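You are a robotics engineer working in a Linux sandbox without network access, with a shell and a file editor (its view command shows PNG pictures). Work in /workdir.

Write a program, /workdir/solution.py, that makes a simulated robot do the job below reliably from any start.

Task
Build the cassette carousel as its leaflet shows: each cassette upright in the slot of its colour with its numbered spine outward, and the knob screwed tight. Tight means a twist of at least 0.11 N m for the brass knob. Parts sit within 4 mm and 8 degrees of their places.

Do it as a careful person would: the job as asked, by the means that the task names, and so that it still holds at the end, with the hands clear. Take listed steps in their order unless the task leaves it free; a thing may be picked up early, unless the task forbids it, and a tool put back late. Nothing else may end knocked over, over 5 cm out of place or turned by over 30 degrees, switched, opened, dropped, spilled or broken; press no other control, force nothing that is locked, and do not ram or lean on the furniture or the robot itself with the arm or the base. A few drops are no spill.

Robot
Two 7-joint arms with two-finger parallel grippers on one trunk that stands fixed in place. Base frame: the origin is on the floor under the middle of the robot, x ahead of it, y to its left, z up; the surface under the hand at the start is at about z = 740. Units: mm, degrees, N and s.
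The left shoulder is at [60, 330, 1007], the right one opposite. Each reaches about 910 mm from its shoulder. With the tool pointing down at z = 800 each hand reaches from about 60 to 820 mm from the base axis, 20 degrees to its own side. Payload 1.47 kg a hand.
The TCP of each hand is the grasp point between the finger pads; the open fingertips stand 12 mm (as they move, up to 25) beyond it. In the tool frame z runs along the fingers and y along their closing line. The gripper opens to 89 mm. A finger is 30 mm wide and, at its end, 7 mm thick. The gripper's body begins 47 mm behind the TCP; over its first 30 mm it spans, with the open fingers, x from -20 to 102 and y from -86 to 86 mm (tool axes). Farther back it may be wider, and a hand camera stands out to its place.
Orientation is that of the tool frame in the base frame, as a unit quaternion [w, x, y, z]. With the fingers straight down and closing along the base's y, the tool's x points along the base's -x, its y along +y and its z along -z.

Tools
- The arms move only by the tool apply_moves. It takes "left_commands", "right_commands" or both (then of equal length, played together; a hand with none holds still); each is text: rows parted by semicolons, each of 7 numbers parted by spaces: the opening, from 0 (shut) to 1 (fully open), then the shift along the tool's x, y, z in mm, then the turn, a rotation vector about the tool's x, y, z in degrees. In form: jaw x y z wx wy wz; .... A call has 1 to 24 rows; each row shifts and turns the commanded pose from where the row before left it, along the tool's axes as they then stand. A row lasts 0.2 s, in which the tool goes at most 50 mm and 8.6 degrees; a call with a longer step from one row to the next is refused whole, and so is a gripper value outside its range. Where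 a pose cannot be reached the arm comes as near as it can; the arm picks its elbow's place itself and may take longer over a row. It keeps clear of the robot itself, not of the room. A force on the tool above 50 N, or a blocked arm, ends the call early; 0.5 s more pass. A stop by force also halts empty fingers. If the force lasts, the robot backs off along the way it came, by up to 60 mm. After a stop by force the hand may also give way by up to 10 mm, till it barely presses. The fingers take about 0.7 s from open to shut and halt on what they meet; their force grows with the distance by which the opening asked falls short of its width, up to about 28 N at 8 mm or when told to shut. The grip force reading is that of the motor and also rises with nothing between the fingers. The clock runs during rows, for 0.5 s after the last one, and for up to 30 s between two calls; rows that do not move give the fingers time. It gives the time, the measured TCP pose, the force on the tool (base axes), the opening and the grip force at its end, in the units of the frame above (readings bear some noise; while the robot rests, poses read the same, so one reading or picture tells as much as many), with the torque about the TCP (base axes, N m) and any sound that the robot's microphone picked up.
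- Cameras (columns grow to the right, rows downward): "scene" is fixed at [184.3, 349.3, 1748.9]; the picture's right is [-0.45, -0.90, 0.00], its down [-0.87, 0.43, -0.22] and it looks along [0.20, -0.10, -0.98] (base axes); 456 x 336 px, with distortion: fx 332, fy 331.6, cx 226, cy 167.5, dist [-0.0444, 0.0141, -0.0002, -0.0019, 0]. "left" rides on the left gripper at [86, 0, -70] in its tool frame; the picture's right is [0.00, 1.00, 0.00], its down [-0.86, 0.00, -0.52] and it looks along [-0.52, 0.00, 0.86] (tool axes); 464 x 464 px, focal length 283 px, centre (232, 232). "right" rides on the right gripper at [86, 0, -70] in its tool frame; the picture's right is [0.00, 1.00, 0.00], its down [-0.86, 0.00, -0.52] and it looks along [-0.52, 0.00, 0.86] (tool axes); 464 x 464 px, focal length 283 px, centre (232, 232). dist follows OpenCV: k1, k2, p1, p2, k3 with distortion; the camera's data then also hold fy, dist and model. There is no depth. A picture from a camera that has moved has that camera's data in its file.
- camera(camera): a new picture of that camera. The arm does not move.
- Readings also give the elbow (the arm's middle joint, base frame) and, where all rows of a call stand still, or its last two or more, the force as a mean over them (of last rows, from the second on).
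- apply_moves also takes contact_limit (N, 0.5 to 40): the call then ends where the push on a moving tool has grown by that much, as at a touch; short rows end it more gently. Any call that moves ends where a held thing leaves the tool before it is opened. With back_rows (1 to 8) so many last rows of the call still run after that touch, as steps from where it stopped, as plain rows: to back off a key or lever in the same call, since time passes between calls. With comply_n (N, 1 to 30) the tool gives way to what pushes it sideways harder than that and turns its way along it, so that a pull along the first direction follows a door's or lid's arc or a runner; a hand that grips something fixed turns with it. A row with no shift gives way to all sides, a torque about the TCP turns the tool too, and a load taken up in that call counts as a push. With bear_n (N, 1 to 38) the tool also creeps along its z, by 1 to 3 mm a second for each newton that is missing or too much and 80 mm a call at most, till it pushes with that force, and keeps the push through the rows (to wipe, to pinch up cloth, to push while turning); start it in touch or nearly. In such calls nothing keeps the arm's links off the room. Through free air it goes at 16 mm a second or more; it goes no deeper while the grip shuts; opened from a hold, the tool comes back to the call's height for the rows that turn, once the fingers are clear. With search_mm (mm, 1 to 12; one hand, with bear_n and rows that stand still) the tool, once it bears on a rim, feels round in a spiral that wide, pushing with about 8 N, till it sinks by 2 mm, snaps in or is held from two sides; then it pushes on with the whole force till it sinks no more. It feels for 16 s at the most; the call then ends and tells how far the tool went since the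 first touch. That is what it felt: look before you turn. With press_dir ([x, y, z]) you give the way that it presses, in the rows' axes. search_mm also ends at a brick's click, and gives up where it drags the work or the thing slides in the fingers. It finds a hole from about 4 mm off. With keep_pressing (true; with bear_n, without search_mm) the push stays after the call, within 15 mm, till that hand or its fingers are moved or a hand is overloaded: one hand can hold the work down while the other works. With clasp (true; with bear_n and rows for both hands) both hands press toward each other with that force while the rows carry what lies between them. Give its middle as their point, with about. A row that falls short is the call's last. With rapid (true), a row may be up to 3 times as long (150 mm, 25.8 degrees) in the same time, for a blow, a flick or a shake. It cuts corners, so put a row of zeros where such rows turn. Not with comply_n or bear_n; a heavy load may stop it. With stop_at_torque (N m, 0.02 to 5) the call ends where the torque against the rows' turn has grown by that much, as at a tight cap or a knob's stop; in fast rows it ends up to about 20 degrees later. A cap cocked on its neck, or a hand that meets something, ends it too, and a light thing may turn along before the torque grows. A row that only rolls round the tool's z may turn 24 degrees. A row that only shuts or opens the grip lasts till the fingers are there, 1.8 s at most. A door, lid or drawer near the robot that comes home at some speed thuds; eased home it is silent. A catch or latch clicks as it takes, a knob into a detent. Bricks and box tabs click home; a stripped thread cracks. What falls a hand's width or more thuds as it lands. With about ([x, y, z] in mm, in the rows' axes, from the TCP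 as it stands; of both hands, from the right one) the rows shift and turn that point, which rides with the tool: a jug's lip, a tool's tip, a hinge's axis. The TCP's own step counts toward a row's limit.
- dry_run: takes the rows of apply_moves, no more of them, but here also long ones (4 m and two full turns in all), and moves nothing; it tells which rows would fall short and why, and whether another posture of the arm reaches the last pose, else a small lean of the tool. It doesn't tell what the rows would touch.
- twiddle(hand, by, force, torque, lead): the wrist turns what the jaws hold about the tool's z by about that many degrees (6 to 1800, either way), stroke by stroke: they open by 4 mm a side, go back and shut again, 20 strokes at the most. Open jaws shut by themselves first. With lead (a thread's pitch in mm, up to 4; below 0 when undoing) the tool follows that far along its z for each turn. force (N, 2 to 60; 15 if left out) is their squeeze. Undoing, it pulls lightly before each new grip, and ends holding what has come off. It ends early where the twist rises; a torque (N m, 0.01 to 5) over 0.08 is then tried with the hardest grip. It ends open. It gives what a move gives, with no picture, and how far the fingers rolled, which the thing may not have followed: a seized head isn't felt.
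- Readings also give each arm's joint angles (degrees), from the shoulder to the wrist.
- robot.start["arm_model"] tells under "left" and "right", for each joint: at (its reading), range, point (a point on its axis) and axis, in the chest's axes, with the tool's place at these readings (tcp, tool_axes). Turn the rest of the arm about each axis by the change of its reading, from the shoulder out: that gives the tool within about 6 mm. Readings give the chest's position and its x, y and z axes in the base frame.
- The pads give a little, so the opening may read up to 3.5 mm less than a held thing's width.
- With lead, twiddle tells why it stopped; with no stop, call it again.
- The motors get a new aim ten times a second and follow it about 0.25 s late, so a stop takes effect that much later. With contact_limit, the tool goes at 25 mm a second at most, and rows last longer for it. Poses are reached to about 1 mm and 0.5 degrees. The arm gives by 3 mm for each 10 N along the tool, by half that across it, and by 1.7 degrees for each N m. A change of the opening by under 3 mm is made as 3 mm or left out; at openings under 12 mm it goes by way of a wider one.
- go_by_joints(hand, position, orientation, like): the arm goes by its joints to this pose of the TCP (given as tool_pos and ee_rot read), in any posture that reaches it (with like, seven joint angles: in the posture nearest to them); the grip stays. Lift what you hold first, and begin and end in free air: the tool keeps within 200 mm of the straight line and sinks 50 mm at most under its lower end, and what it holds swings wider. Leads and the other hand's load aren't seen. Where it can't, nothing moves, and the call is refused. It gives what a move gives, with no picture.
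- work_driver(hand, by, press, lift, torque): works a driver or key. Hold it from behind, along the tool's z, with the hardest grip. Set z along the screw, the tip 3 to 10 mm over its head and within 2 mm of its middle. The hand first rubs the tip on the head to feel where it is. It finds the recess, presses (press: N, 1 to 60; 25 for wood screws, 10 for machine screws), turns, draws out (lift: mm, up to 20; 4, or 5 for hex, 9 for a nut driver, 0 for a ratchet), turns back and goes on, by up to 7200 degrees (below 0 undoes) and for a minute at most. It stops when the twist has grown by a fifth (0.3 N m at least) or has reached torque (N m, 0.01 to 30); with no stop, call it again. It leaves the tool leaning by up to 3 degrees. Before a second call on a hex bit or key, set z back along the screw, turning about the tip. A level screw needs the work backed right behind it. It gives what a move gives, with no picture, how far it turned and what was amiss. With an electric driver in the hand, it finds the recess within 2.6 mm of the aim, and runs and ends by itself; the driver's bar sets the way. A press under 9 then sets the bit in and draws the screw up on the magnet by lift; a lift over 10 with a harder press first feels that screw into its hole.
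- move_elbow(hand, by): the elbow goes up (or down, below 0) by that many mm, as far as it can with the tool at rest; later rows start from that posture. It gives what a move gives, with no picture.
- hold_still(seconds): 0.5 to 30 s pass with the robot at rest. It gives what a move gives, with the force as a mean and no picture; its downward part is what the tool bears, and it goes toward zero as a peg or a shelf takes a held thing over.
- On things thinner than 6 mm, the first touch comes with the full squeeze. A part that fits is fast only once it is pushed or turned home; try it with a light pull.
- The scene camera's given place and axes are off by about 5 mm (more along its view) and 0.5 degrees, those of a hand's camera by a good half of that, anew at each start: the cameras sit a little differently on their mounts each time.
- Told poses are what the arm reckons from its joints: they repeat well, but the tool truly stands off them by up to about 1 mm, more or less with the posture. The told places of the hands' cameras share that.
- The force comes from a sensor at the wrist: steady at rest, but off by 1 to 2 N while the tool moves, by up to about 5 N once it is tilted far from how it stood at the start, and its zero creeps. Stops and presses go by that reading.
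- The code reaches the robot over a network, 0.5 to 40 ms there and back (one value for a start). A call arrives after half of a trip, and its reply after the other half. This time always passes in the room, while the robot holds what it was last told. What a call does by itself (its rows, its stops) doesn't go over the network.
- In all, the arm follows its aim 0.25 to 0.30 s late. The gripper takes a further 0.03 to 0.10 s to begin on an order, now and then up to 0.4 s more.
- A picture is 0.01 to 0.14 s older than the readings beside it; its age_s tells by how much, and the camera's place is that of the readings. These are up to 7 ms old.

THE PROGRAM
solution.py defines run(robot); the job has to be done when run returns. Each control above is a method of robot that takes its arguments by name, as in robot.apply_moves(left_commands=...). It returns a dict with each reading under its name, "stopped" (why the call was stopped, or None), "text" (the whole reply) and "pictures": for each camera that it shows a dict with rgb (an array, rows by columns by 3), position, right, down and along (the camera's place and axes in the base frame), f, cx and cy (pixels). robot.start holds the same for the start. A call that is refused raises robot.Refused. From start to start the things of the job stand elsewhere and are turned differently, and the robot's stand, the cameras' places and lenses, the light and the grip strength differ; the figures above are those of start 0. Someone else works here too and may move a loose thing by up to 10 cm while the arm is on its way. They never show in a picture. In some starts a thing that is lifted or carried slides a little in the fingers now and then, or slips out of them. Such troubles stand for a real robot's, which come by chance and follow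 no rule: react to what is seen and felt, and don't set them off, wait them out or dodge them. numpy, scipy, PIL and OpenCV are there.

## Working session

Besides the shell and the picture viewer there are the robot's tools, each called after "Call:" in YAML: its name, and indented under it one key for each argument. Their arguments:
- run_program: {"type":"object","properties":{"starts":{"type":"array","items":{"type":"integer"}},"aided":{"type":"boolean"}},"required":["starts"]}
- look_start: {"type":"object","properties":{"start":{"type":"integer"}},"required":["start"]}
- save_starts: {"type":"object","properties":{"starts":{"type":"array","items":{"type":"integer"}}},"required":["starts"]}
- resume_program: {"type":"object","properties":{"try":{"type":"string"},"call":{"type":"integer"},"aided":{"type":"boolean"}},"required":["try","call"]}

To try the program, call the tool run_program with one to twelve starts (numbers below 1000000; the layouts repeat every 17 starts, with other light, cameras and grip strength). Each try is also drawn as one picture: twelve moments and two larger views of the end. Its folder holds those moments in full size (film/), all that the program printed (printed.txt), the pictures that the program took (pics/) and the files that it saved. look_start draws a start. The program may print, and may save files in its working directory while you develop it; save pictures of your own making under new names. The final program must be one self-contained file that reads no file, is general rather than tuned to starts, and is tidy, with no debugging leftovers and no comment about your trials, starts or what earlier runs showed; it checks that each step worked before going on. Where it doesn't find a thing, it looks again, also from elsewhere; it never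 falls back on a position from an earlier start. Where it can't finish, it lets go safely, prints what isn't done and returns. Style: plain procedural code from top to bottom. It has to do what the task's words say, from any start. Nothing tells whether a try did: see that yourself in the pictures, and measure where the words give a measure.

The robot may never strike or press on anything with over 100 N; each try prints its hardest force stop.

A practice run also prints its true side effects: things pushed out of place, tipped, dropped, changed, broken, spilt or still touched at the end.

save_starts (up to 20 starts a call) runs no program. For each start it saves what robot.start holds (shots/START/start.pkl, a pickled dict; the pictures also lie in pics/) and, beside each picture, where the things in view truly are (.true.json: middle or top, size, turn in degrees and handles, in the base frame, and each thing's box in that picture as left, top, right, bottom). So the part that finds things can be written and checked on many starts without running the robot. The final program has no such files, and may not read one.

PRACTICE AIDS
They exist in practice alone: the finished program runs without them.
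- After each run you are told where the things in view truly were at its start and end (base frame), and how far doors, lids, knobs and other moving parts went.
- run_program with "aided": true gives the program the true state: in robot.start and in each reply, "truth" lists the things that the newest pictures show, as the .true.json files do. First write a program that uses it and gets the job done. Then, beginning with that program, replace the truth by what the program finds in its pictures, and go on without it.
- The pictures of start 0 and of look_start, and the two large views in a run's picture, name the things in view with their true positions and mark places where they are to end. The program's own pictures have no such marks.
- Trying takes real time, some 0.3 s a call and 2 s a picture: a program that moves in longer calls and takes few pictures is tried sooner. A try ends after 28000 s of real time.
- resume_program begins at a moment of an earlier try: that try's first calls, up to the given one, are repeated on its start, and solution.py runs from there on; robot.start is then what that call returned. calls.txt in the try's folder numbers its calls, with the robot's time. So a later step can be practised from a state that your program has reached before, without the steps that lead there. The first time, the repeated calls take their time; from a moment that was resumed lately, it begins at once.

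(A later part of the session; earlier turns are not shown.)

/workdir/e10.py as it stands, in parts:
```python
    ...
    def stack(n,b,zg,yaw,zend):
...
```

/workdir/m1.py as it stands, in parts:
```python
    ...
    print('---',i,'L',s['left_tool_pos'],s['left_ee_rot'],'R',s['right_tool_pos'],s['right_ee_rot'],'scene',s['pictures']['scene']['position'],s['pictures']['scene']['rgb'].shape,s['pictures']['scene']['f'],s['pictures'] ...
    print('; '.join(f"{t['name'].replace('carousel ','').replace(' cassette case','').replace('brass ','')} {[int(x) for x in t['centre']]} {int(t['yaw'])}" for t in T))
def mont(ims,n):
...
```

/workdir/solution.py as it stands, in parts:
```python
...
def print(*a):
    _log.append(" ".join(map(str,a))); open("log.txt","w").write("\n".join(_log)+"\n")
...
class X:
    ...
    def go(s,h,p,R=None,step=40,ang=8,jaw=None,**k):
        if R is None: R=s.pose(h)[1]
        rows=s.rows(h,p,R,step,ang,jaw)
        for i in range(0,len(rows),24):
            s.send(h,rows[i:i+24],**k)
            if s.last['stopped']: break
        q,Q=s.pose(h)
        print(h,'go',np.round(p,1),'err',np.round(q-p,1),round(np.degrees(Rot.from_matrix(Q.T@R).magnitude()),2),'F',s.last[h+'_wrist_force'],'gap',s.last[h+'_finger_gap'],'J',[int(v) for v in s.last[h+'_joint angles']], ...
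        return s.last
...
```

View /workdir/v/m.png

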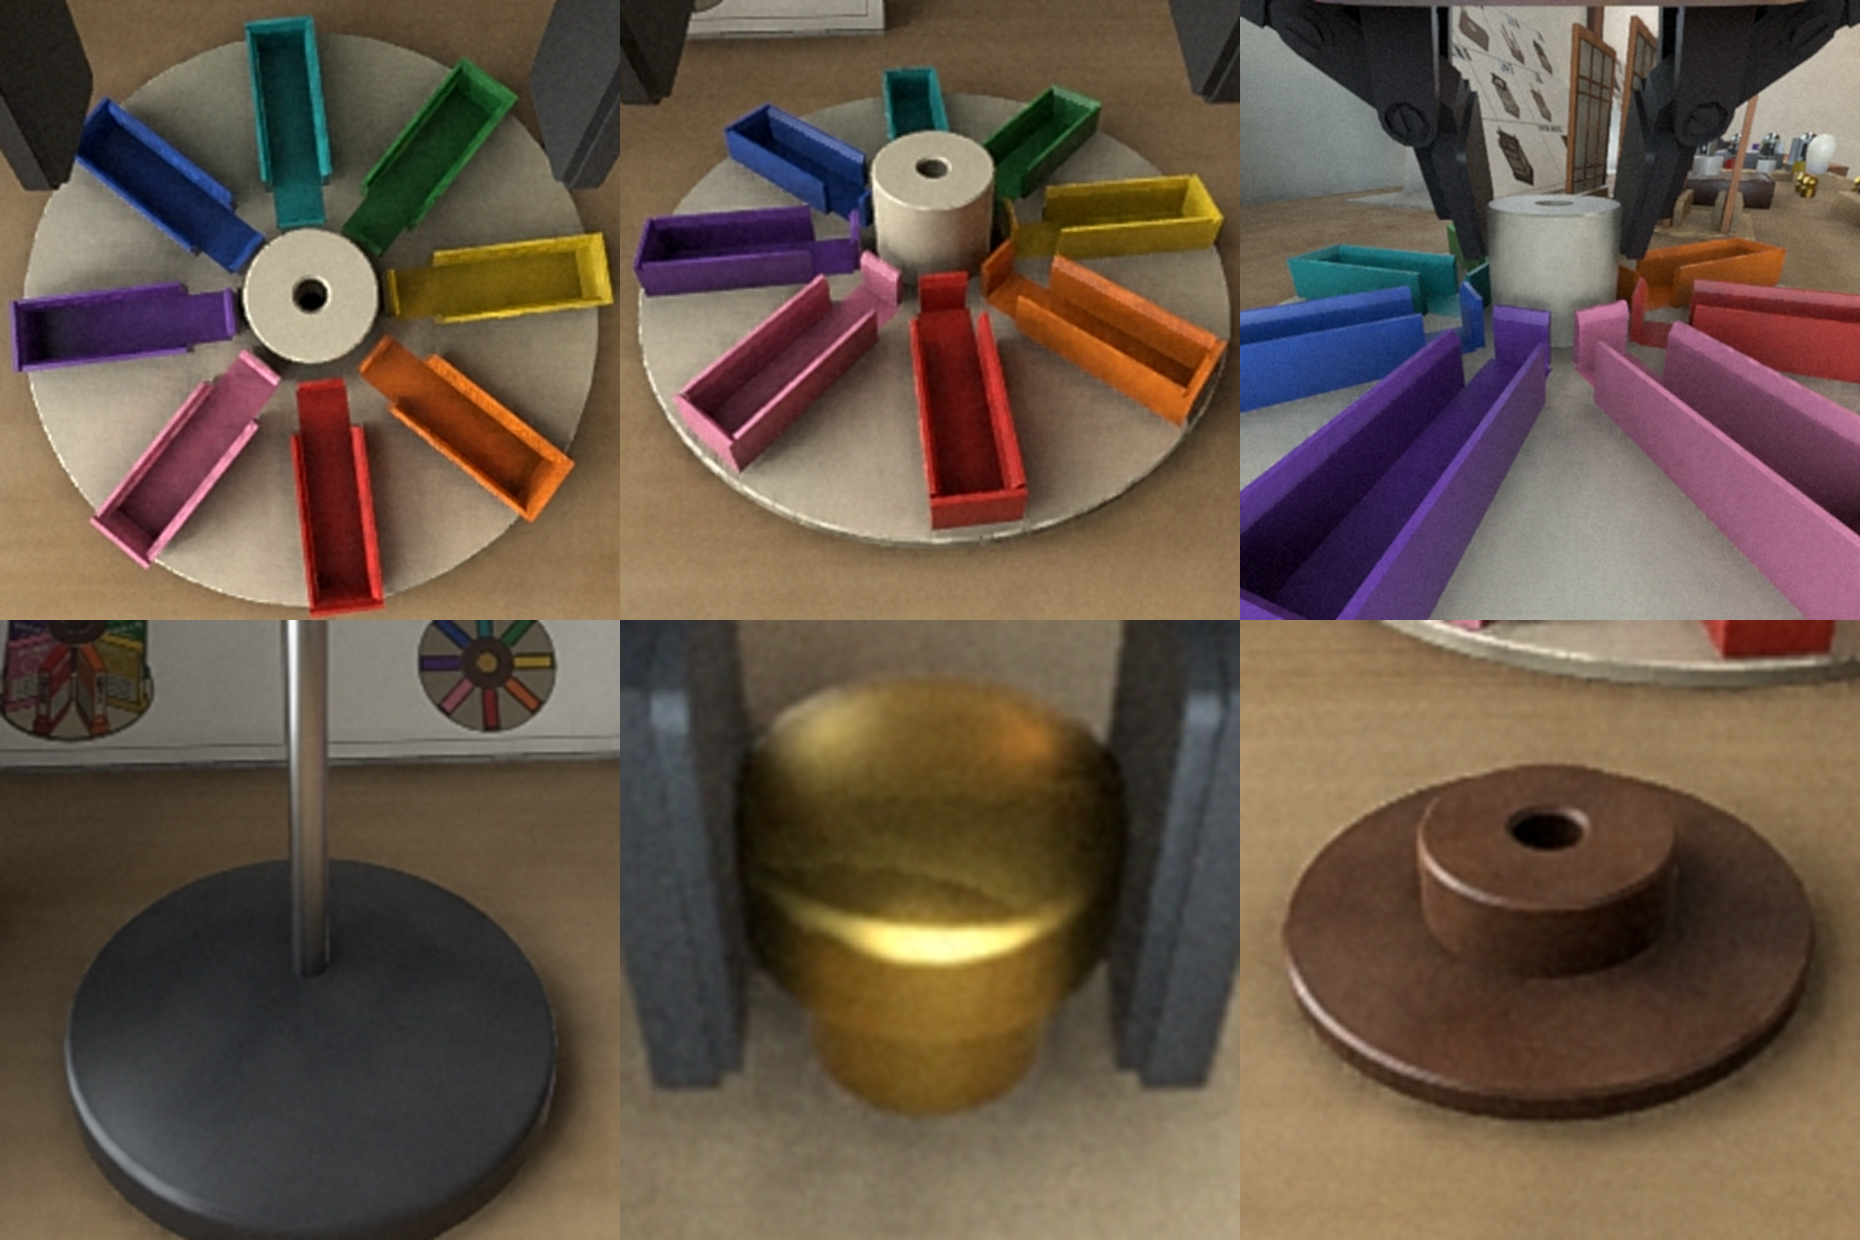

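```bash
mkdir -p /workdir/src /workdir/data; cd /workdir/src; cat > a_head.py <<'EOF'
"""Build the cassette carousel as its leaflet shows.

Order: bearing, platter and column onto the foot's spindle, the eight cassettes
into their slots, then the crown, and the knob screwed tight.

Units are mm, degrees and N, in the base frame. A thing's pose is a 4x4 matrix
with its origin in the middle of its underside. A hand's stance is
[x, y, z, heading, tilt]: the heading is the way its camera side faces, and the
tilt leans the fingers that way, so that they always close along a level line.
"""
from types import SimpleNamespace

import cv2
import numpy as np
from scipy.optimize import least_squares, linear_sum_assignment
from scipy.spatial import ConvexHull
from scipy.spatial.transform import Rotation

TABLE = 740.0
FULL_GAP = 89.0
UP = np.array([0.0, 0.0, 1.0])


class Trouble(Exception):
    """A step did not work; the message says what was seen or felt."""


# ---------------------------------------------------------------- geometry

def unit(v):
    return v / np.maximum(np.linalg.norm(v, axis=-1, keepdims=True), 1e-9)


def wrap(angle):
    return (angle + 180.0) % 360.0 - 180.0


def azimuth(v):
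    v = np.asarray(v)
    return np.degrees(np.arctan2(v[..., 1], v[..., 0]))


def level(angle):
    """The level unit vector with this azimuth."""
    a = np.radians(angle)
    return np.stack([np.cos(a), np.sin(a), np.zeros_like(a)], -1)


def pose_at(position, yaw=0.0, pitch=0.0, roll=0.0):
    pose = np.eye(4)
    pose[:3, :3] = Rotation.from_euler("ZYX", [yaw, pitch, roll], degrees=True).as_matrix()
    pose[:3, 3] = position
    return pose


def placed(pose, points):
    return np.asarray(points) @ pose[:3, :3].T + pose[:3, 3]


def tool_axes(heading, tilt):
    """The tool's axes as matrix columns, for one stance or many."""
    ahead, lean = level(heading), np.radians(tilt)[..., None]
    x = ahead * np.cos(lean) + UP * np.sin(lean)
    z = ahead * np.sin(lean) - UP * np.cos(lean)
    return np.stack([x, np.cross(z, x), z], -1)


def tool_pose(stance):
    pose = np.eye(4)
    pose[:3, :3] = tool_axes(stance[3], stance[4])
    pose[:3, 3] = stance[:3]
    return pose


def raised(stance, by):
    return stance + np.array([0, 0, by, 0, 0])


def stances_with(point, at, headings, tilts):
    """All stances of these headings and tilts that bring a point of the tool to a place."""
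    heading, tilt = (g.ravel() for g in np.meshgrid(np.asarray(headings, float), np.asarray(tilts, float)))
    return np.column_stack([at - tool_axes(heading, tilt) @ np.asarray(point, float), heading, tilt])


def in_steps(stances, step, turn=8.0):
    """The way through these stances, cut into short steps; the first stance is left out."""
    out = []
    for a, b in zip(stances[:-1], stances[1:]):
        d = b - a
        count = int(np.ceil(max(np.linalg.norm(d[:3]) / step, np.hypot(d[3], d[4]) / turn, 1)))
        out += [a + d * k / count for k in range(1, count + 1)]
    return np.array(out)

EOF
cat > b_arm.py <<'EOF'

# ---------------------------------------------------------------- the arms

def arm_of(start, hand):
    """Link lengths and shoulder of one arm, from the robot's own model."""
    model = start["arm_model"][hand]
    points, axes = np.array(model["point"]), np.array(model["axis"])
    along = np.array(model["tool_axes"])[2]
    to_tcp = np.array(model["tcp"]) - points[5]
    forearm = points[5] - points[3]
    return SimpleNamespace(
        shoulder=np.array(start["chest position"]) + points[0] @ np.array(start["chest axes"]),
        upper=np.linalg.norm(points[3] - points[0]),
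        fore=np.linalg.norm(forearm),
        kink=np.arccos(abs(unit(forearm) @ axes[4])),
        length=to_tcp @ along,
        offset=np.linalg.norm(np.cross(to_tcp, along)),
        roll_sign=-np.sign(axes[6] @ along),
        gap=start[hand + "_finger_gap"],
        lens=np.zeros(6))


def bearing_from(arm, points):
    return azimuth(np.asarray(points)[..., :2] - arm.shoulder[:2])


def unwound(arm, stances):
    """The same stances, with headings that lie within the wrist's roll."""
    out = np.array(stances, float)
    outward = bearing_from(arm, out)
    out[..., 3] = outward + wrap(out[..., 3] - outward)
    return out


def posture(arm, stances):
    """Where wrist and elbow stand with the elbow up, and how much room the joints have left."""
    axes = tool_axes(stances[:, 3], stances[:, 4])
    x, z = axes[..., 0], axes[..., 2]
    flange = stances[:, :3] - arm.length * z

    def across(v, axis):
        return unit(v - np.sum(v * axis, -1, keepdims=True) * axis)

    side = across(level(bearing_from(arm, flange)), z)
    for _ in range(10):
        wrist = flange - arm.offset * side
        span = np.linalg.norm(wrist - arm.shoulder, axis=1)
        ahead = level(bearing_from(arm, wrist))
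        corner = np.arccos(np.clip((arm.fore ** 2 + span ** 2 - arm.upper ** 2) / (2 * arm.fore * span), -1, 1))
        slope = (np.arcsin((wrist[:, 2] - arm.shoulder[2]) / span) - corner)[:, None]
        forearm = ahead * np.cos(slope - arm.kink) + UP * np.sin(slope - arm.kink)
        side = unit(side + across(forearm, z))
    bend = np.degrees(np.arccos(np.clip(np.sum(forearm * z, -1), -1, 1)))
    sideways = np.cross(UP, ahead)
    twist = np.degrees(np.arctan2(np.sum(z * sideways, -1), np.sum(z * np.cross(sideways, forearm), -1)))
    roll = np.degrees(np.arctan2(np.sum(np.cross(x, side) * z, -1), np.sum(x * side, -1)))
    room = np.min([(arm.upper + arm.fore - 10 - span) / 2, (span - 160) / 2, bend - 14, 130 - bend,
                   150 - abs(twist), 160 - abs(roll),
                   (np.linalg.norm((wrist - arm.shoulder)[:, :2], axis=1) - 90) / 2], axis=0)
    elbow = wrist - arm.fore * (ahead * np.cos(slope) + UP * np.sin(slope))
    return SimpleNamespace(wrist=wrist, elbow=elbow, roll=roll, room=room)


def reading(job, hand, what):
    return np.array(job.reply[f"{hand}_{what}"], float)


def measured_pose(job, hand):
    w, x, y, z = reading(job, hand, "ee_rot")
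    pose = np.eye(4)
    pose[:3, :3] = Rotation.from_quat([x, y, z, w]).as_matrix()
    pose[:3, 3] = reading(job, hand, "tool_pos")
    return pose


def stance_now(job, hand):
    arm, pose = job.arms[hand], measured_pose(job, hand)
    heading = azimuth(pose[:3, 1]) + 90
    tilt = np.degrees(np.arctan2(pose[2, 0], -pose[2, 2]))
    stance = np.array([*pose[:3, 3], heading, tilt])
    wound = bearing_from(arm, stance) + arm.roll_sign * reading(job, hand, "joint angles")[6]
    stance[3] = wound + wrap(heading - wound)
    return stance


def send(job, hand, rows, **options):
    """Play rows of shifts and turns; gives the reason why they stopped early, or None."""
    jaw = job.arms[hand].gap / FULL_GAP
    for first in range(0, len(rows), 24):
        text = "; ".join(" ".join(f"{v:.3f}" for v in (jaw, *row)) for row in rows[first:first + 24])
        job.reply = job.robot.apply_moves(**{hand + "_commands": text}, **options)
        if job.reply["stopped"]:
            return job.reply["stopped"]
    return None


def follow(job, hand, stances, step=40.0, **options):
    """Go through the stances in straight lines, from where the hand is measured to be."""
    rows, last = [], measured_pose(job, hand)
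    for stance in in_steps([stance_now(job, hand), *stances], step, turn=7.5):
        pose = tool_pose(stance)
        change = np.linalg.inv(last) @ pose
        turn = Rotation.from_matrix(change[:3, :3]).as_rotvec(degrees=True)
        parts = int(np.ceil(max(np.linalg.norm(turn), 1e-6) / 8.4))
        rows += [[*change[:3, 3] / parts, *turn / parts]] * parts
        last = pose
    return send(job, hand, rows, **options)


def set_gap(job, hand, gap):
    job.arms[hand].gap = min(gap, FULL_GAP)
    send(job, hand, [[0] * 6])
    return float(reading(job, hand, "finger_gap"))


def fingertip(gap):
    """How far the fingertips stand beyond the TCP at this opening."""
    return np.interp(gap, [0, 18, 40, 54, 67, 89], [25.0, 25.3, 24.2, 22.5, 19.6, 12.3])

EOF
cat > dev_log.py <<'EOF'


import builtins, pickle, json, time, re
_log = []
def log(*a):
    _log.append(" ".join(str(np.round(v, 1)) if isinstance(v, (np.ndarray, float)) else str(v) for v in a))
    open("log.txt", "a").write(_log[-1] + "\n")
_n = [0]
def keep(job, hand, reply, tag=''):
    p = dict(reply['pictures'][hand]); rgb = p.pop('rgb')
    p['png'] = cv2.imencode('.png', rgb)[1].tobytes(); p['tag'] = tag; p['cam'] = hand
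    p['read'] = {k: v for k, v in job.reply.items() if k not in ('pictures', 'text', 'truth', 'arm_model')}
    t = reply.get('truth'); p['truth'] = t['things'] if isinstance(t, dict) else t
    pickle.dump(p, open('p%03d.pkl' % _n[0], 'wb')); _n[0] += 1
EOF
cat > dev_survey.py <<'EOF'
CAM = np.array([86, 0, -70.]); LOOK = np.array([-.5162, 0, .8565])
def run(robot):
    job = SimpleNamespace(robot=robot, reply=robot.start, arms={h: arm_of(robot.start, h) for h in ('left', 'right')})
    A = job.arms['left']; R = job.arms['right']
    s = stance_now(job, 'right'); g = np.array([440, -400, 1100, 0, 0.]); g[3] = s[3] + bearing_from(R, g) - bearing_from(R, s)
    follow(job, 'right', [raised(s, 1100 - s[2]), g])
    truth = {}
    def shot(tag):
        r = robot.camera(camera='left'); keep(job, 'left', r, tag)
        t = r['truth']; t = t['things'] if isinstance(t, dict) else t
        for a in t: truth[a['name'].replace('carousel ', '').replace('brass ', '').split()[0]] = np.array(a['centre'], float)
    def go(s, tag):
        now = stance_now(job, 'left'); top = max(now[2], s[2], 1020)
        st = follow(job, 'left', [raised(now, top - now[2]), raised(s, top - s[2]), s])
        P = posture(A, s[None]); n = stance_now(job, 'left')
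        log(tag, s, 'err', n - s, 'J', reading(job, 'left', 'joint angles').astype(int), 'roll', P.roll, 'room', P.room, 'elb', (P.elbow[0] - reading(job, 'left', 'elbow')).astype(int), (st or '')[:40])
        shot(tag)
    for x, y, rel, tilt in [(400, 380, 110, 25), (660, 380, 25, 31), (680, 130, 0, 31), (640, -110, -20, 31), (400, -90, -100, 25), (380, 140, -30, 20)]:
        at = np.array([x, y, TABLE]); go(stances_with(CAM + 400 * LOOK, at, [bearing_from(A, at) + rel], [tilt])[0], 'survey')
    f = truth['foot']; d = f - A.shoulder; d[2] = 0; spot = A.shoulder + d * min(1, 610 / np.linalg.norm(d)); spot[2] = 1000
    for rel in (-125, 0, 125): go(np.array([*spot, bearing_from(A, spot) + rel, 0]), 'spin')
    for name, z in (('foot', 975), ('bearing', 850), ('column', 895), ('crown', 850), ('knob', 855), ('platter', 880), ('green', 925), ('yellow', 925)):
        at = np.array([*truth[name][:2], z])
        head = [0] if name in ('green', 'yellow') else [bearing_from(A, at)]
        c = stances_with([0, 0, 0], at, head, [0, 10, 20, 30, 40]); ok = np.minimum(posture(A, c).room, posture(A, raised(c, 1020 - z)).room) > 0
        if ok.any(): go(c[np.argmax(ok)], name)
    s = stance_now(job, 'left'); follow(job, 'left', [raised(s, 1020 - s[2])])
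EOF
cat > ../mk.sh <<'EOF'
#!/bin/bash
cd /workdir/src; cat [a-z]_*.py "$@" > ../solution.py; python3 -m py_compile ../solution.py
EOF
chmod +x ../mk.sh; ../mk.sh dev_log.py dev_survey.py; cd ..; python3 - <<'EOF'
import pickle,numpy as np
from types import SimpleNamespace
import solution as S
for s in (0,7,15):
    st=pickle.load(open(f'shots/{s}/start.pkl','rb'))
    job=SimpleNamespace(reply=st,arms={h:S.arm_of(st,h) for h in ('left','right')})
    for h in job.arms:
        n=S.stance_now(job,h); P=S.posture(job.arms[h],n[None]); print(h,n.round(1),P.roll,P.room,P.elbow.round(),st[h+'_elbow'],st[h+'_joint angles'][6])
print(job.arms)
EOF
```

```text
left [ 412.2  477.1 1093.2  180.     0. ] [157.31199732] [2.68800268] [[  20.  313. 1301.]] [35.8, 280.1, 1299.0] 151.2
right [ 461.1   41.8 1023.   180.     0. ] [137.156191] [22.843809] [[ 148. -249. 1279.]] [152.0, -253.0, 1279.8] -136.1
left [ 358.8  395.5 1094.2  180.     0. ] [167.64376942] [-7.64376942] [[ -53.  305. 1281.]] [7.1, 172.9, 1254.0] 143.8
right [ 4.9330e+02 -1.0100e+01  1.0644e+03  1.8000e+02 -1.0000e-01] [143.53520905] [16.46479095] [[ 150. -263. 1283.]] [159.2, -274.2, 1282.2] -141.0
left [4.2640e+02 3.2110e+02 1.0212e+03 1.8000e+02 1.0000e-01] [-178.61111] [-18.61111] [[1.000e+00 3.310e+02 1.299e+03]] [19.1, 194.9, 1269.1] 158.4
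right [ 497.3  -32.5 1036.7  180.     0. ] [145.7721149] [14.2278851] [[ 144. -273. 1286.]] [154.0, -286.9, 1285.9] -142.6
{'left': namespace(shoulder=array([  60. ,  330. , 1006.8]), upper=np.float64(297.6891835455229), fore=np.float64(351.11317263811105), kink=np.float64(0.22253679095256532), length=np.float64(246.81686999999997), offset=np.float64(76.09064376610702), roll_sign=np.float64(1.0), gap=88.8, lens=array([0., 0., 0., 0., 0., 0.])), 'right': namespace(shoulder=array([  60. , -330. , 1006.8]), upper=np.float64(297.62810687164614), fore=np.float64(351.1411112359246), kink=np.float64(0.22264979276741517), length=np.float64(246.81642), offset=np.float64(76.00906192633612), roll_sign=np.float64(-1.0), gap=88.8, lens=array([0., 0., 0., 0., 0., 0.]))}
```

Call:
run_program:
  starts: [0,8]
  aided: true

```text
start 0: the program ran to its end; ended at 63 s after 36 calls; force stops 0; side effects: none; picture: runs/021_start0/film.png
truly, at the start (base frame, mm): carousel foot middle [453.0, 192.0, 831.0], turned -90.0 degrees; brass bearing middle [307.0, 283.0, 745.0], turned -145.0 degrees; carousel platter middle [448.0, -33.0, 763.0], turned -97.0 degrees; red cassette case middle [502.0, 448.0, 798.0], turned -90.0 degrees; orange cassette case middle [398.0, 402.0, 798.0], turned -90.0 degrees; yellow cassette case middle [502.0, 356.0, 798.0], turned -90.0 degrees; green cassette case middle [398.0, 494.0, 798.0], turned -90.0 degrees; teal cassette case middle [398.0, 356.0, 798.0], turned -90.0 degrees; blue cassette case middle [502.0, 402.0, 798.0], turned -90.0 degrees; purple cassette case middle [398.0, 448.0, 798.0], turned -90.0 degrees; pink cassette case middle [502.0, 494.0, 798.0], turned -90.0 degrees; carousel column middle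 [275.0, 416.0, 776.0], turned -122.0 degrees; carousel crown middle [261.0, 157.0, 750.0], turned -84.0 degrees; brass knob middle [344.0, 167.0, 755.0], turned 77.0 degrees; carousel leaflet middle [704.0, 145.0, 873.0], turned -94.0 degrees; paper panel middle [467.0, -250.0, 811.0], turned -90.0 degrees
truly, at the end (base frame, mm): carousel foot middle [534.0, 175.0, 831.0], turned -89.0 degrees; brass bearing middle [307.0, 283.0, 745.0], turned -145.0 degrees; carousel platter middle [448.0, -33.0, 763.0], turned -97.0 degrees; red cassette case middle [502.0, 448.0, 798.0], turned -90.0 degrees; orange cassette case middle [398.0, 402.0, 798.0], turned -90.0 degrees; yellow cassette case middle [502.0, 356.0, 798.0], turned -90.0 degrees; green cassette case middle [398.0, 494.0, 798.0], turned -90.0 degrees; teal cassette case middle [398.0, 356.0, 798.0], turned -90.0 degrees; blue cassette case middle [502.0, 402.0, 798.0], turned -90.0 degrees; purple cassette case middle [398.0, 448.0, 798.0], turned -90.0 degrees; pink cassette case middle [502.0, 494.0, 798.0], turned -90.0 degrees; carousel column middle [275.0, 416.0, 776.0], turned -122.0 degrees; carousel crown middle [261.0, 157.0, 750.0], turned -84.0 degrees; brass knob middle [344.0, 167.0, 755.0], turned 77.0 degrees; lantern post middle [305.0, -373.0, 828.0], turned -90.0 degrees; lantern post middle [305.0, -321.0, 828.0], turned 0.0 degrees

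start 8: the program ran to its end; ended at 62 s after 34 calls; force stops 0; side effects: none; picture: runs/021_start8/film.png
truly, at the start (base frame, mm): carousel foot middle [749.0, 114.0, 831.0], turned 159.0 degrees; brass bearing middle [537.0, 365.0, 745.0], turned 67.0 degrees; carousel platter middle [743.0, -144.0, 763.0], turned -7.0 degrees; red cassette case middle [752.0, 348.0, 798.0], turned -90.0 degrees; orange cassette case middle [648.0, 302.0, 798.0], turned -90.0 degrees; yellow cassette case middle [752.0, 256.0, 798.0], turned -90.0 degrees; green cassette case middle [648.0, 394.0, 798.0], turned -90.0 degrees; teal cassette case middle [648.0, 256.0, 798.0], turned -90.0 degrees; blue cassette case middle [752.0, 302.0, 798.0], turned -90.0 degrees; purple cassette case middle [648.0, 348.0, 798.0], turned -90.0 degrees; pink cassette case middle [752.0, 394.0, 798.0], turned -90.0 degrees; carousel column middle [542.0, 95.0, 776.0], turned -65.0 degrees; carousel crown middle [506.0, -69.0, 750.0], turned -141.0 degrees; brass knob middle [862.0, 278.0, 755.0], turned 71.0 degrees; lantern post middle [555.0, -317.0, 828.0], turned -90.0 degrees; lantern post middle [555.0, -369.0, 828.0], turned 90.0 degrees
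truly, at the end (base frame, mm): carousel foot middle [749.0, 114.0, 831.0], turned 159.0 degrees; brass bearing middle [537.0, 365.0, 745.0], turned 67.0 degrees; carousel platter middle [743.0, -144.0, 763.0], turned -7.0 degrees; red cassette case middle [752.0, 348.0, 798.0], turned -90.0 degrees; orange cassette case middle [648.0, 302.0, 798.0], turned -90.0 degrees; yellow cassette case middle [752.0, 256.0, 798.0], turned -90.0 degrees; green cassette case middle [648.0, 394.0, 798.0], turned -90.0 degrees; teal cassette case middle [648.0, 256.0, 798.0], turned -90.0 degrees; blue cassette case middle [752.0, 302.0, 798.0], turned -90.0 degrees; purple cassette case middle [648.0, 348.0, 798.0], turned -90.0 degrees; pink cassette case middle [752.0, 394.0, 798.0], turned -90.0 degrees; carousel column middle [542.0, 95.0, 776.0], turned -65.0 degrees; carousel crown middle [506.0, -69.0, 750.0], turned -141.0 degrees; brass knob middle [862.0, 278.0, 755.0], turned 71.0 degrees; lantern post middle [555.0, -421.0, 828.0], turned 0.0 degrees; lantern post middle [555.0, -369.0, 828.0], turned 90.0 degrees
```

```bash
cd /workdir; ls runs | tail -2; for d in $(ls -d runs/* | tail -2); do cut -c1-200 $d/log.txt; done; ls $(ls -d runs/* | tail -1)
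```

```text
021_start0
021_start8
survey [ 402.9  374.7 1038.   118.4   25. ] err [ 0.4 -0.3 -0.1  0.2  0.2] J [-29 -18  31 122 -12  86 120] roll [128.3] room [31.7] elb [ 2 53  4] 
survey [ 627.8  361.6 1035.7   29.8   31. ] err [ 0.4 -0.4 -0.  -0.2  0.2] J [-23   0  24 116 -23  38  45] roll [46.3] room [25.3] elb [0 1 0] 
survey [ 644.7  141.4 1035.7  -17.9   31. ] err [-0.7 -0.2  1.9  0.3  0.2] J [-13   6  32 111  -6  32   4] roll [0.] room [18.2] elb [ -3 -15   0] 
survey [ 619.9  -78.8 1035.7  -57.2   31. ] err [-1.9 -0.8 -0.9 -0.2 -0.2] J [ -1  28  44  87 -12  42 -16] roll [-34.1] room [28.9] elb [-40 -56  11] 
survey [ 405.3  -87.1 1038.  -151.    25. ] err [ 0.8  1.1  1.  -0.1  0.2] J [-10  37  73  83 -10  85 -91] roll [-113.7] room [38.1] elb [-86 -78  38] 
survey [ 389.8  122.6 1037.4  -60.7   20. ] err [-0.1 -0.3 -0.6  0.1  0. ] J [-109   38  144  139  -16   55  -15] roll [-40.1] room [41.3] elb [ -71 -105   23] 
spin [ 453.   192.  1000.  -144.3    0. ] err [-0.4  0.6  0.7 -0.3 -0.1] J [-83  32 115 121 -30  76 -99] roll [-125.] room [35.] elb [ -69 -130   38] 
spin [ 453.   192.  1000.   -19.3    0. ] err [ 0.  -0.3 -0.4  0.2  0.4] J [-108   17  133  123  -13   68   11] roll [0.] room [53.8] elb [-24 -62   7] 
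spin [ 453.   192.  1000.   105.7    0. ] err [-0.7  0.4  0.3  0.2  0.3] J [-126   13  148  123   -7   68  131] roll [125.] room [35.] elb [-13 -33   2] 
foot [453.  192.  975.  -19.3   0. ] err [ 0.1  0.3 -0.2  0.   0. ] J [-107   16  130  126  -13   65   11] roll [0.] room [49.6] elb [-23 -59   6] 
bearing [307.  283.  850.  -10.8   0. ] err [-0.6  0.1 -0.3 -0.2  0. ] J [-129   45  135  166  -37   55   28] roll [0.] room [18.5] elb [ -35 -142   38] 
column [275.  416.  895.   21.8   0. ] err [ 18.8 -78.6 125.6 -19.7  -0. ] J [-140   58  153  146  -21   88   27] roll [-0.] room [22.9] elb [  -8 -226   41] stopped in row 9 (left hand): the arm wa
crown [261.  157.  850.  -40.7   0. ] err [-0.2 -0.2  0.  -0.1 -0.1] J [-109   35  147  165  -25   48   18] roll [0.] room [24.7] elb [-62 -67  14] 
knob [344.  167.  855.  -29.8   0. ] err [0.6 0.6 0.3 0.3 0.2] J [-109   22  137  154  -21   45   16] roll [-0.] room [28.4] elb [-39 -66  10] 
platter [448.  -33.  880.  -43.1   0. ] err [-0.5  0.  -0.7 -0.2 -0.1] J [-103  -20  143  109   15   54  -10] roll [0.] room [38.8] elb [34 39  6] 
green [398. 494. 925.   0.   0.] err [-1.4 -0.3  0.4  0.1 -0. ] J [-132   40  115  137  -39   68    6] roll [-25.9] room [41.2] elb [  58 -170   58] 
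yellow [502. 356. 925.   0.   0.] err [ 0.6 -0.4  0.5  0.2  0. ] J [-105    9  104  126  -11   56    5] roll [-3.4] room [41.5] elb [  0 -46   4] 
survey [ 402.9  374.7 1038.   118.3   25. ] err [-0.7 -0.   0.3 -0.2  0.1] J [-38 -21  38 122  -9  85 116] roll [128.2] room [31.8] elb [ 3 70  8] 
survey [ 627.8  361.6 1035.7   29.8   31. ] err [0.4 0.1 1.3 0.3 0.4] J [-31   0  32 116 -24  39  46] roll [46.3] room [25.4] elb [0 2 0] 
survey [ 644.7  141.4 1035.7  -17.9   31. ] err [-0.1 -0.3  1.  -0.2 -0.1] J [-20   7  39 110  -8  32   5] roll [-0.] room [18.3] elb [ -6 -20   1] 
survey [ 619.9  -78.8 1035.7  -57.2   31. ] err [ 0.4  0.1  1.1 -0.1  0.2] J [ -5  31  50  87 -16  42 -14] roll [-34.] room [29.] elb [-48 -66  16] 
survey [ 405.3  -87.1 1038.  -151.    25. ] err [-0.3 -0.   0.1  0.1  0. ] J [-12  41  78  83 -15  85 -87] roll [-113.7] room [37.9] elb [-98 -85  49] 
survey [ 389.8  122.6 1037.4  -60.7   20. ] err [  13.7 -117.     0.5  -46.     2.3] J [-65  28 111 118  -7  61 -57] roll [-40.1] room [41.3] elb [-188  -43   11] stopped in row 9 (left hand): the arm
spin [ 641.9  147.6 1000.  -142.4    0. ] err [ 0.4  0.6  1.2 -0.  -0. ] J [ -22   44   66   71  -39   87 -104] roll [-125.] room [26.7] elb [-46 -93  39] 
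spin [ 641.9  147.6 1000.   -17.4    0. ] err [-0.5 -0.6 -0.2  0.2  0.1] J [-13  34  46  73 -24  81  13] roll [0.] room [26.7] elb [-25 -63  14] 
spin [ 641.9  147.6 1000.   107.6    0. ] err [-0.3 -0.2 -0.4 -0.2 -0.1] J [  0  29  23  74 -11  78 131] roll [125.] room [26.7] elb [-10 -31   2] 
foot [749.  114.  975.  -17.4  20. ] err [0.3 0.8 0.3 0.3 0.1] J [ -9  43  43  69 -35  57  16] roll [0.] room [23.1] elb [-26 -67  19] 
bearing [537.  365.  850.    4.2   0. ] err [-0.1 -0.4  1.1 -0.2 -0.1] J [-46  14  44 124 -14  46  10] roll [0.] room [30.9] elb [  3 -48   3] 
column [542.  95. 895. -26.   0.] err [-0.2  1.  -0.6 -0.  -0.4] J [-21  26  53 106 -24  59  16] roll [0.] room [41.4] elb [-42 -76  16] 
crown [506.  -69.  850.  -41.8   0. ] err [ 0.3  0.8  0.9 -0.   0.4] J [  3  42  50  92 -36  62  21] roll [0.] room [41.1] elb [-72 -78  29] 
platter [ 743.  -144.   880.   -34.8   40. ] err [-0.1  0.6 -1.   0.  -0. ] J [ 14  65  38  56 -54  30  25] roll [0.] room [7.4] elb [-38 -55  23] 
green [648. 394. 925.   0.   0.] err [ 1.3 -5.4 11.  -0.7  0.3] J [-36  30  39  88 -20  68   6] roll [-6.2] room [48.7] elb [  4 -63   8] stopped in row 21 (left hand): the arm w
yellow [752. 256. 925.   0.  10.] err [ 0.4 -0.1 -0.6 -0.1 -0.1] J [-15  46  37  67 -30  65  20] roll [7.] room [20.7] elb [-10 -60  15] 
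calls.txt
film
film.png
log.txt
p000.pkl
p001.pkl
p002.pkl
p003.pkl
p004.pkl
p005.pkl
p006.pkl
p007.pkl
p008.pkl
p009.pkl
p010.pkl
p011.pkl
p012.pkl
p013.pkl
p014.pkl
p015.pkl
pics
printed.txt
solution.py
```

View /workdir/runs/021_start0/film.png

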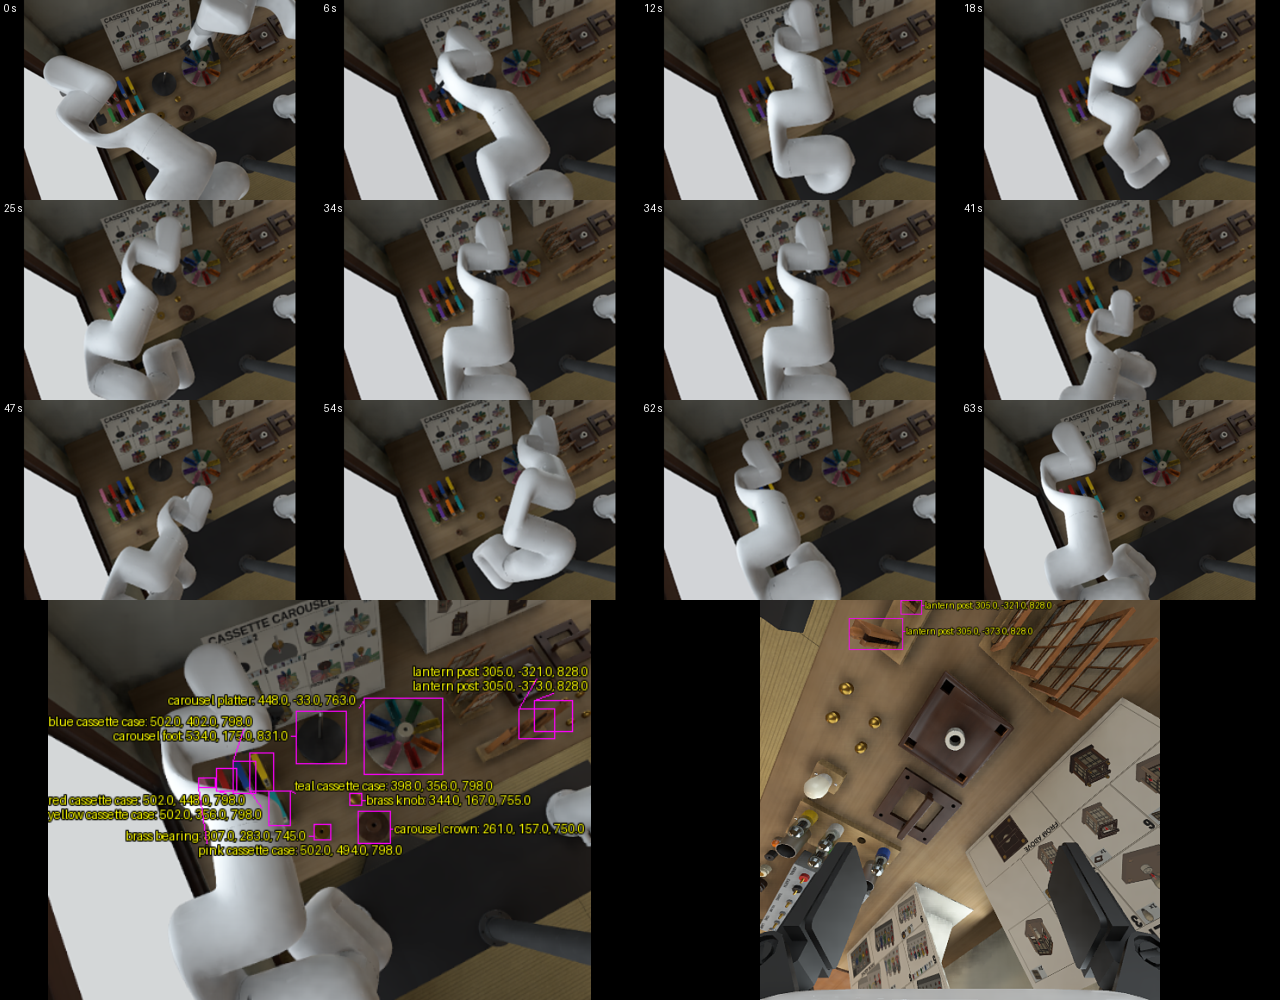

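```bash
cd /workdir/src; python3 - <<'EOF'
s=open('b_arm.py').read()
a=s.index('def arm_of'); b=s.index('def reading')
new='''def arm_of(start, hand):
    """One arm's joint axes and tool in the base frame, at the joint angles of the start."""
    model = start["arm_model"][hand]
    chest, chest_axes = np.array(start["chest position"]), np.array(start["chest axes"])
    points = chest + np.array(model["point"]) @ chest_axes
    axes = unit(np.array(model["axis"]) @ chest_axes)
    tool = (np.array(model["tool_axes"]) @ chest_axes).T
    return SimpleNamespace(
        points=points, axes=axes, at=np.array(model["at"]), limits=np.array(model["range"]),
        tcp=chest + np.array(model["tcp"]) @ chest_axes, tool=tool, shoulder=points[0],
        outboard=np.sign(points[0, 1]), gap=start[hand + "_finger_gap"], lens=np.zeros(6))


def bearing_from(arm, points):
    return azimuth(np.asarray(points)[..., :2] - arm.shoulder[:2])


def links(arm, joints):
    """Joint points, joint axes and the tool for each row of joint angles."""
    turn, shift = np.tile(np.eye(3), (len(joints), 1, 1)), np.zeros((len(joints), 3))
    points, axes = [], []
    for k in range(7):
        points.append(turn @ arm.points[k] + shift)
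        axes.append(turn @ arm.axes[k])
        turn = Rotation.from_rotvec(axes[k] * (joints[:, k, None] - arm.at[k]), degrees=True).as_matrix() @ turn
        shift = points[k] - turn @ arm.points[k]
    return SimpleNamespace(points=np.stack(points, 1), axes=np.stack(axes, 1),
                           tcp=turn @ arm.tcp + shift, tool=turn @ arm.tool)


def postures(arm, stances, seed=None):
    """Joint angles for each stance, with the elbow up and no farther out than the shoulder.

    Also gives the room that is left, in degrees, to the joints' ends and to the
    stretched elbow and wrist; it is below zero where the stance can't be had.
    """
    wanted = tool_axes(stances[:, 3], stances[:, 4])
    outward = bearing_from(arm, stances)
    if seed is None:
        seed = np.tile([0.0, 5, 0, 105, 0, 70, 0], (len(stances), 1))
        seed[:, 0] = -arm.outboard * outward
        seed[:, 6] = arm.outboard * wrap(stances[:, 3] - outward)
    joints = np.array(seed, float)
    for _ in range(30):
        now = links(arm, joints)
        moves = np.cross(now.axes, now.tcp[:, None] - now.points) * np.pi / 180
        turn = Rotation.from_matrix(wanted @ now.tool.transpose(0, 2, 1)).as_rotvec(degrees=True)
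        miss = np.hstack([stances[:, :3] - now.tcp, 4 * turn])
        elbow_out = np.maximum((now.points[:, 3, 1] - arm.shoulder[1]) * arm.outboard + 15, 0)
        elbow_moves = np.cross(now.axes, now.points[:, 3:4] - now.points)[..., 1] * np.pi / 180 * arm.outboard
        elbow_moves *= (np.arange(7) < 3) * (elbow_out > 0)[:, None]
        wishes = np.stack([0.03 * elbow_moves, np.broadcast_to(0.02 * np.eye(7)[2], joints.shape)], -1)
        slope = np.concatenate([moves, 4 * now.axes, wishes], -1)
        error = np.column_stack([miss, -0.03 * elbow_out, -0.02 * joints[:, 2]])
        damping = 1e-3 + 0.05 * np.linalg.norm(miss, axis=1)
        normal = slope @ slope.transpose(0, 2, 1) + damping[:, None, None] * np.eye(7)
        step = np.linalg.solve(normal, slope @ error[..., None])[..., 0]
        joints += step / np.maximum(np.abs(step).max(1, keepdims=True) / 15, 1)
    room = np.min([*(joints - arm.limits[:, 0]).T - 8, *(arm.limits[:, 1] - joints).T - 8,
                   joints[:, 3] - 42, np.abs(joints[:, 5]) - 12], axis=0)
    return joints, np.where(np.linalg.norm(miss, axis=1) < 2, room, -100)


'''
s=s[:a]+new+s[b:]
s=s.replace('arm.roll_sign','arm.outboard')
s=s.replace('''def set_gap(''','''def swing_to(job, hand, stance, joints):
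    x, y, z, w = Rotation.from_matrix(tool_axes(stance[3], stance[4])).as_quat()
    job.reply = job.robot.go_by_joints(hand=hand, position=[float(v) for v in stance[:3]],
                                       orientation=[float(v) for v in (w, x, y, z)],
                                       like=[float(v) for v in joints])
    return job.reply["stopped"]


def set_gap(''')
open('b_arm.py','w').write(s)
s=open('dev_survey.py').read()
a=s.index("        st = follow(job, 'left', [raised(now"); b=s.index("        shot(tag)\n    for")
s=s[:a]+'''        if top - now[2] > 30: follow(job, 'left', [raised(now, top - now[2])])
        q, room = postures(A, raised(s, top - s[2])[None]); t0 = job.reply['time']
        try: st = swing_to(job, 'left', raised(s, top - s[2]), q[0])
        except robot.Refused as e: log('REFUSED', e); return
        n = stance_now(job, 'left'); J = reading(job, 'left', 'joint angles')
        log(tag, s, 'err', n - raised(s, top - s[2]), 'J', J.astype(int), 'dJ', (J - q[0]).astype(int), 'room', room, 'elb', reading(job, 'left', 'elbow').astype(int), job.reply['time'] - t0, (st or '')[:90])
        if top - s[2] > 1:
            st = follow(job, 'left', [s]); log('    down', reading(job, 'left', 'joint angles').astype(int), reading(job, 'left', 'elbow').astype(int), (st or '')[:90])
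'''+s[b:]
s=s.replace("np.minimum(posture(A, c).room, posture(A, raised(c, 1020 - z)).room)","np.minimum(postures(A, c)[1], postures(A, raised(c, 1020 - z))[1])")
open('dev_survey.py','w').write(s)
EOF
../mk.sh dev_log.py dev_survey.py; cd ..; cat > t_ik.py <<'EOF'
import pickle,numpy as np,time
from types import SimpleNamespace
import solution as S
np.set_printoptions(linewidth=200,suppress=True)
st=pickle.load(open('shots/7/start.pkl','rb')); A=S.arm_of(st,'left'); B=S.arm_of(st,'right')
c=np.array([[237,180,815,-40,0],[237,180,1020,-40,0],[282,-78,1020,-60,0],[282,-78,770,-60,0],[398,494,1000,0,0],[398,494,850,0,0],[278,516,1000,40,0],[752,494,980,0,15],[648,394,925,0,0],[749,114,960,-17,10],[723,192,960,-12,0],[743,-144,800,130,-35],[453,192,790,120,-42],[453,192,950,120,-42],[453,192,790,200,-42],[749,114,790,130,-42],[749,114,950,130,-42]],float)
t=time.time(); q,r=S.postures(A,c); print(time.time()-t); L=S.links(A,q)
for a,b,d,e,w in zip(c,q,r,L.points[:,3],L.points[:,5]): print(a,b.round(),round(d),e.round(),w.round())
t=time.time(); q,r=S.postures(A,np.tile(c,(30,1))); print(time.time()-t)
print(S.postures(B,np.array([[440,-400,1100,0,0],[743,-144,800,10,20.]])))
for d in (690,700,710,720): print(d,S.postures(A,np.array([[60+d,330,z,0,0.] for z in (850,950,980)]))[1])
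EOF
python3 t_ik.py
```

```text
0.03785395622253418
[237. 180. 815. -40.   0.] [  9. -40.  41. 173.  36.  46. -24.] 0 [-102.  322. 1257.] [ 164.  200. 1062.]
[ 237.  180. 1020.  -40.    0.] [  2. -57.  24. 147.  20.  88. -25.] 26 [-162.  316. 1205.] [ 164.  200. 1267.]
[ 282.  -78. 1020.  -60.    0.] [ 61.  -3.   0. 111.   0.  71.   1.] 59 [  79.  296. 1302.] [ 246.  -11. 1267.]
[282. -78. 770. -60.   0.] [ 61.  19.   0. 130.   0.  32.   1.] 20 [ 128.  204. 1268.] [ 246.  -11. 1017.]
[ 398.  494. 1000.    0.    0.] [-26. -19.  -0. 131.   0.  68. -26.] 42 [  17.  309. 1301.] [ 330.  461. 1247.]
[398. 494. 850.   0.   0.] [-43.  -7.  17. 146.   3.  41. -28.] 27 [  79.  327. 1304.] [ 331.  458. 1097.]
[ 278.  516. 1000.   40.    0.] [-40. -38.   0. 145.   0.  74.  -0.] 28 [ -47.  239. 1270.] [ 220.  467. 1247.]
[752. 494. 980.   0.  15.] [  9.  45. -41.  63.  35.  68. -29.] 21 [ 297.  329. 1186.] [ 624.  457. 1201.]
[648. 394. 925.   0.   0.] [  9.  26. -18.  90.   9.  65. -12.] 48 [ 236.  320. 1247.] [ 574.  378. 1172.]
[749. 114. 960. -17.  10.] [17. 49. -0. 50. -0. 72.  0.] 8 [ 303.  254. 1161.] [ 637.  149. 1190.]
[723. 192. 960. -12.   0.] [12. 48.  0. 48.  0. 84. -0.] 6 [ 307.  278. 1164.] [ 649.  207. 1207.]
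[ 743. -144.  800.  130.  -35.] [ 33.  71.   2.  47.  17.  30. 151.] 5 [ 306.  170. 1055.] [589. -18. 964.]
[453. 192. 790. 120. -42.] [ 11.   6.   0. 149. 100.  31.  38.] 19 [ 143.  314. 1292.] [ 352.  273. 1014.]
[453. 192. 950. 120. -42.] [ -3. -22.  11. 151.  64.  41.  81.] 22 [  -4.  317. 1297.] [ 310.  290. 1141.]
[453. 192. 790. 200. -42.] [  27.    6.   -0.  149. -102.   30.  -38.] 18 [ 134.  292. 1293.] [ 324.  194. 1014.]
[749. 114. 790. 130. -42.] [ 6. 48. 12. 89. 60. 18. 88.] 6 [ 309.  292. 1166.] [586. 190. 975.]
[749. 114. 950. 130. -42.] [ 11.  31.   3.  90.  46.  32. 109.] 20 [ 253.  289. 1229.] [ 576.  208. 1117.]
0.08355331420898438
(array([[-15.52940669, -17.48434056,   4.18975573, 112.8684571 ,   1.26348492,  84.57033866, -11.65161925],
       [ 15.6238214 ,  45.28017782,  -0.14532578,  86.32952445,  -3.75872888,  28.52577525,   8.52585785]]), array([60.1315429 , 16.52577525]))
690 [  14.84869831   -3.54000197 -100.        ]
700 [   8.17357682 -100.         -100.        ]
710 [  -0.73205778 -100.         -100.        ]
720 [ -19.07685346 -100.         -100.        ]
```

Call:
run_program:
  starts: [7,8]
  aided: true

```text
start 7: the program ran to its end; ended at 66 s after 53 calls; force stops 0; side effects: none; picture: runs/022_start7/film.png
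truly, at the start (base frame, mm): carousel foot middle [485.0, 109.0, 831.0], turned -112.0 degrees; brass bearing middle [280.0, 338.0, 745.0], turned -163.0 degrees; carousel platter middle [476.0, -118.0, 763.0], turned -84.0 degrees; red cassette case middle [502.0, 348.0, 798.0], turned -90.0 degrees; orange cassette case middle [398.0, 302.0, 798.0], turned -90.0 degrees; yellow cassette case middle [502.0, 256.0, 798.0], turned -90.0 degrees; green cassette case middle [398.0, 394.0, 798.0], turned -90.0 degrees; teal cassette case middle [398.0, 256.0, 798.0], turned -90.0 degrees; blue cassette case middle [502.0, 302.0, 798.0], turned -90.0 degrees; purple cassette case middle [398.0, 348.0, 798.0], turned -90.0 degrees; pink cassette case middle [502.0, 394.0, 798.0], turned -90.0 degrees; carousel column middle [237.0, 180.0, 776.0], turned -180.0 degrees; carousel crown middle [282.0, -79.0, 750.0], turned -36.0 degrees; brass knob middle [322.0, 208.0, 755.0], turned -115.0 degrees; carousel leaflet middle [740.0, 123.0, 873.0], turned -88.0 degrees; paper panel middle [503.0, -350.0, 811.0], turned -90.0 degrees
truly, at the end (base frame, mm): carousel foot middle [485.0, 109.0, 831.0], turned -112.0 degrees; brass bearing middle [280.0, 338.0, 745.0], turned -163.0 degrees; carousel platter middle [476.0, -118.0, 763.0], turned -84.0 degrees; red cassette case middle [502.0, 348.0, 798.0], turned -90.0 degrees; orange cassette case middle [398.0, 302.0, 798.0], turned -90.0 degrees; yellow cassette case middle [502.0, 256.0, 798.0], turned -90.0 degrees; green cassette case middle [398.0, 394.0, 798.0], turned -90.0 degrees; teal cassette case middle [398.0, 256.0, 798.0], turned -90.0 degrees; blue cassette case middle [502.0, 302.0, 798.0], turned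 -90.0 degrees; purple cassette case middle [398.0, 348.0, 798.0], turned -90.0 degrees; pink cassette case middle [502.0, 394.0, 798.0], turned -90.0 degrees; carousel column middle [237.0, 180.0, 776.0], turned -180.0 degrees; carousel crown middle [282.0, -79.0, 750.0], turned -36.0 degrees; brass knob middle [322.0, 208.0, 755.0], turned -115.0 degrees; paper panel middle [423.0, -350.0, 811.0], turned -90.0 degrees; paper panel middle [467.0, -350.0, 811.0], turned -90.0 degrees

start 8: the program ran to its end; ended at 71 s after 57 calls; force stops 0; side effects: none; picture: runs/022_start8/film.png
truly, at the start (base frame, mm): carousel foot middle [749.0, 114.0, 831.0], turned 159.0 degrees; brass bearing middle [537.0, 365.0, 745.0], turned 67.0 degrees; carousel platter middle [743.0, -144.0, 763.0], turned -7.0 degrees; red cassette case middle [752.0, 348.0, 798.0], turned -90.0 degrees; orange cassette case middle [648.0, 302.0, 798.0], turned -90.0 degrees; yellow cassette case middle [752.0, 256.0, 798.0], turned -90.0 degrees; green cassette case middle [648.0, 394.0, 798.0], turned -90.0 degrees; teal cassette case middle [648.0, 256.0, 798.0], turned -90.0 degrees; blue cassette case middle [752.0, 302.0, 798.0], turned -90.0 degrees; purple cassette case middle [648.0, 348.0, 798.0], turned -90.0 degrees; pink cassette case middle [752.0, 394.0, 798.0], turned -90.0 degrees; carousel column middle [542.0, 95.0, 776.0], turned -65.0 degrees; carousel crown middle [506.0, -69.0, 750.0], turned -141.0 degrees; brass knob middle [862.0, 278.0, 755.0], turned 71.0 degrees; lantern post middle [555.0, -317.0, 828.0], turned -90.0 degrees; lantern post middle [555.0, -369.0, 828.0], turned 90.0 degrees
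truly, at the end (base frame, mm): carousel foot middle [749.0, 114.0, 831.0], turned 159.0 degrees; brass bearing middle [537.0, 365.0, 745.0], turned 67.0 degrees; carousel platter middle [743.0, -144.0, 763.0], turned -7.0 degrees; red cassette case middle [752.0, 348.0, 798.0], turned -90.0 degrees; orange cassette case middle [648.0, 302.0, 798.0], turned -90.0 degrees; yellow cassette case middle [752.0, 256.0, 798.0], turned -90.0 degrees; green cassette case middle [648.0, 394.0, 798.0], turned -90.0 degrees; teal cassette case middle [648.0, 256.0, 798.0], turned -90.0 degrees; blue cassette case middle [752.0, 302.0, 798.0], turned -90.0 degrees; purple cassette case middle [648.0, 348.0, 798.0], turned -90.0 degrees; pink cassette case middle [752.0, 394.0, 798.0], turned -90.0 degrees; carousel column middle [542.0, 95.0, 776.0], turned -65.0 degrees; carousel crown middle [506.0, -69.0, 750.0], turned -141.0 degrees; brass knob middle [862.0, 278.0, 755.0], turned 71.0 degrees; lantern post middle [555.0, -421.0, 828.0], turned 0.0 degrees; lantern post middle [555.0, -369.0, 828.0], turned 90.0 degrees
```

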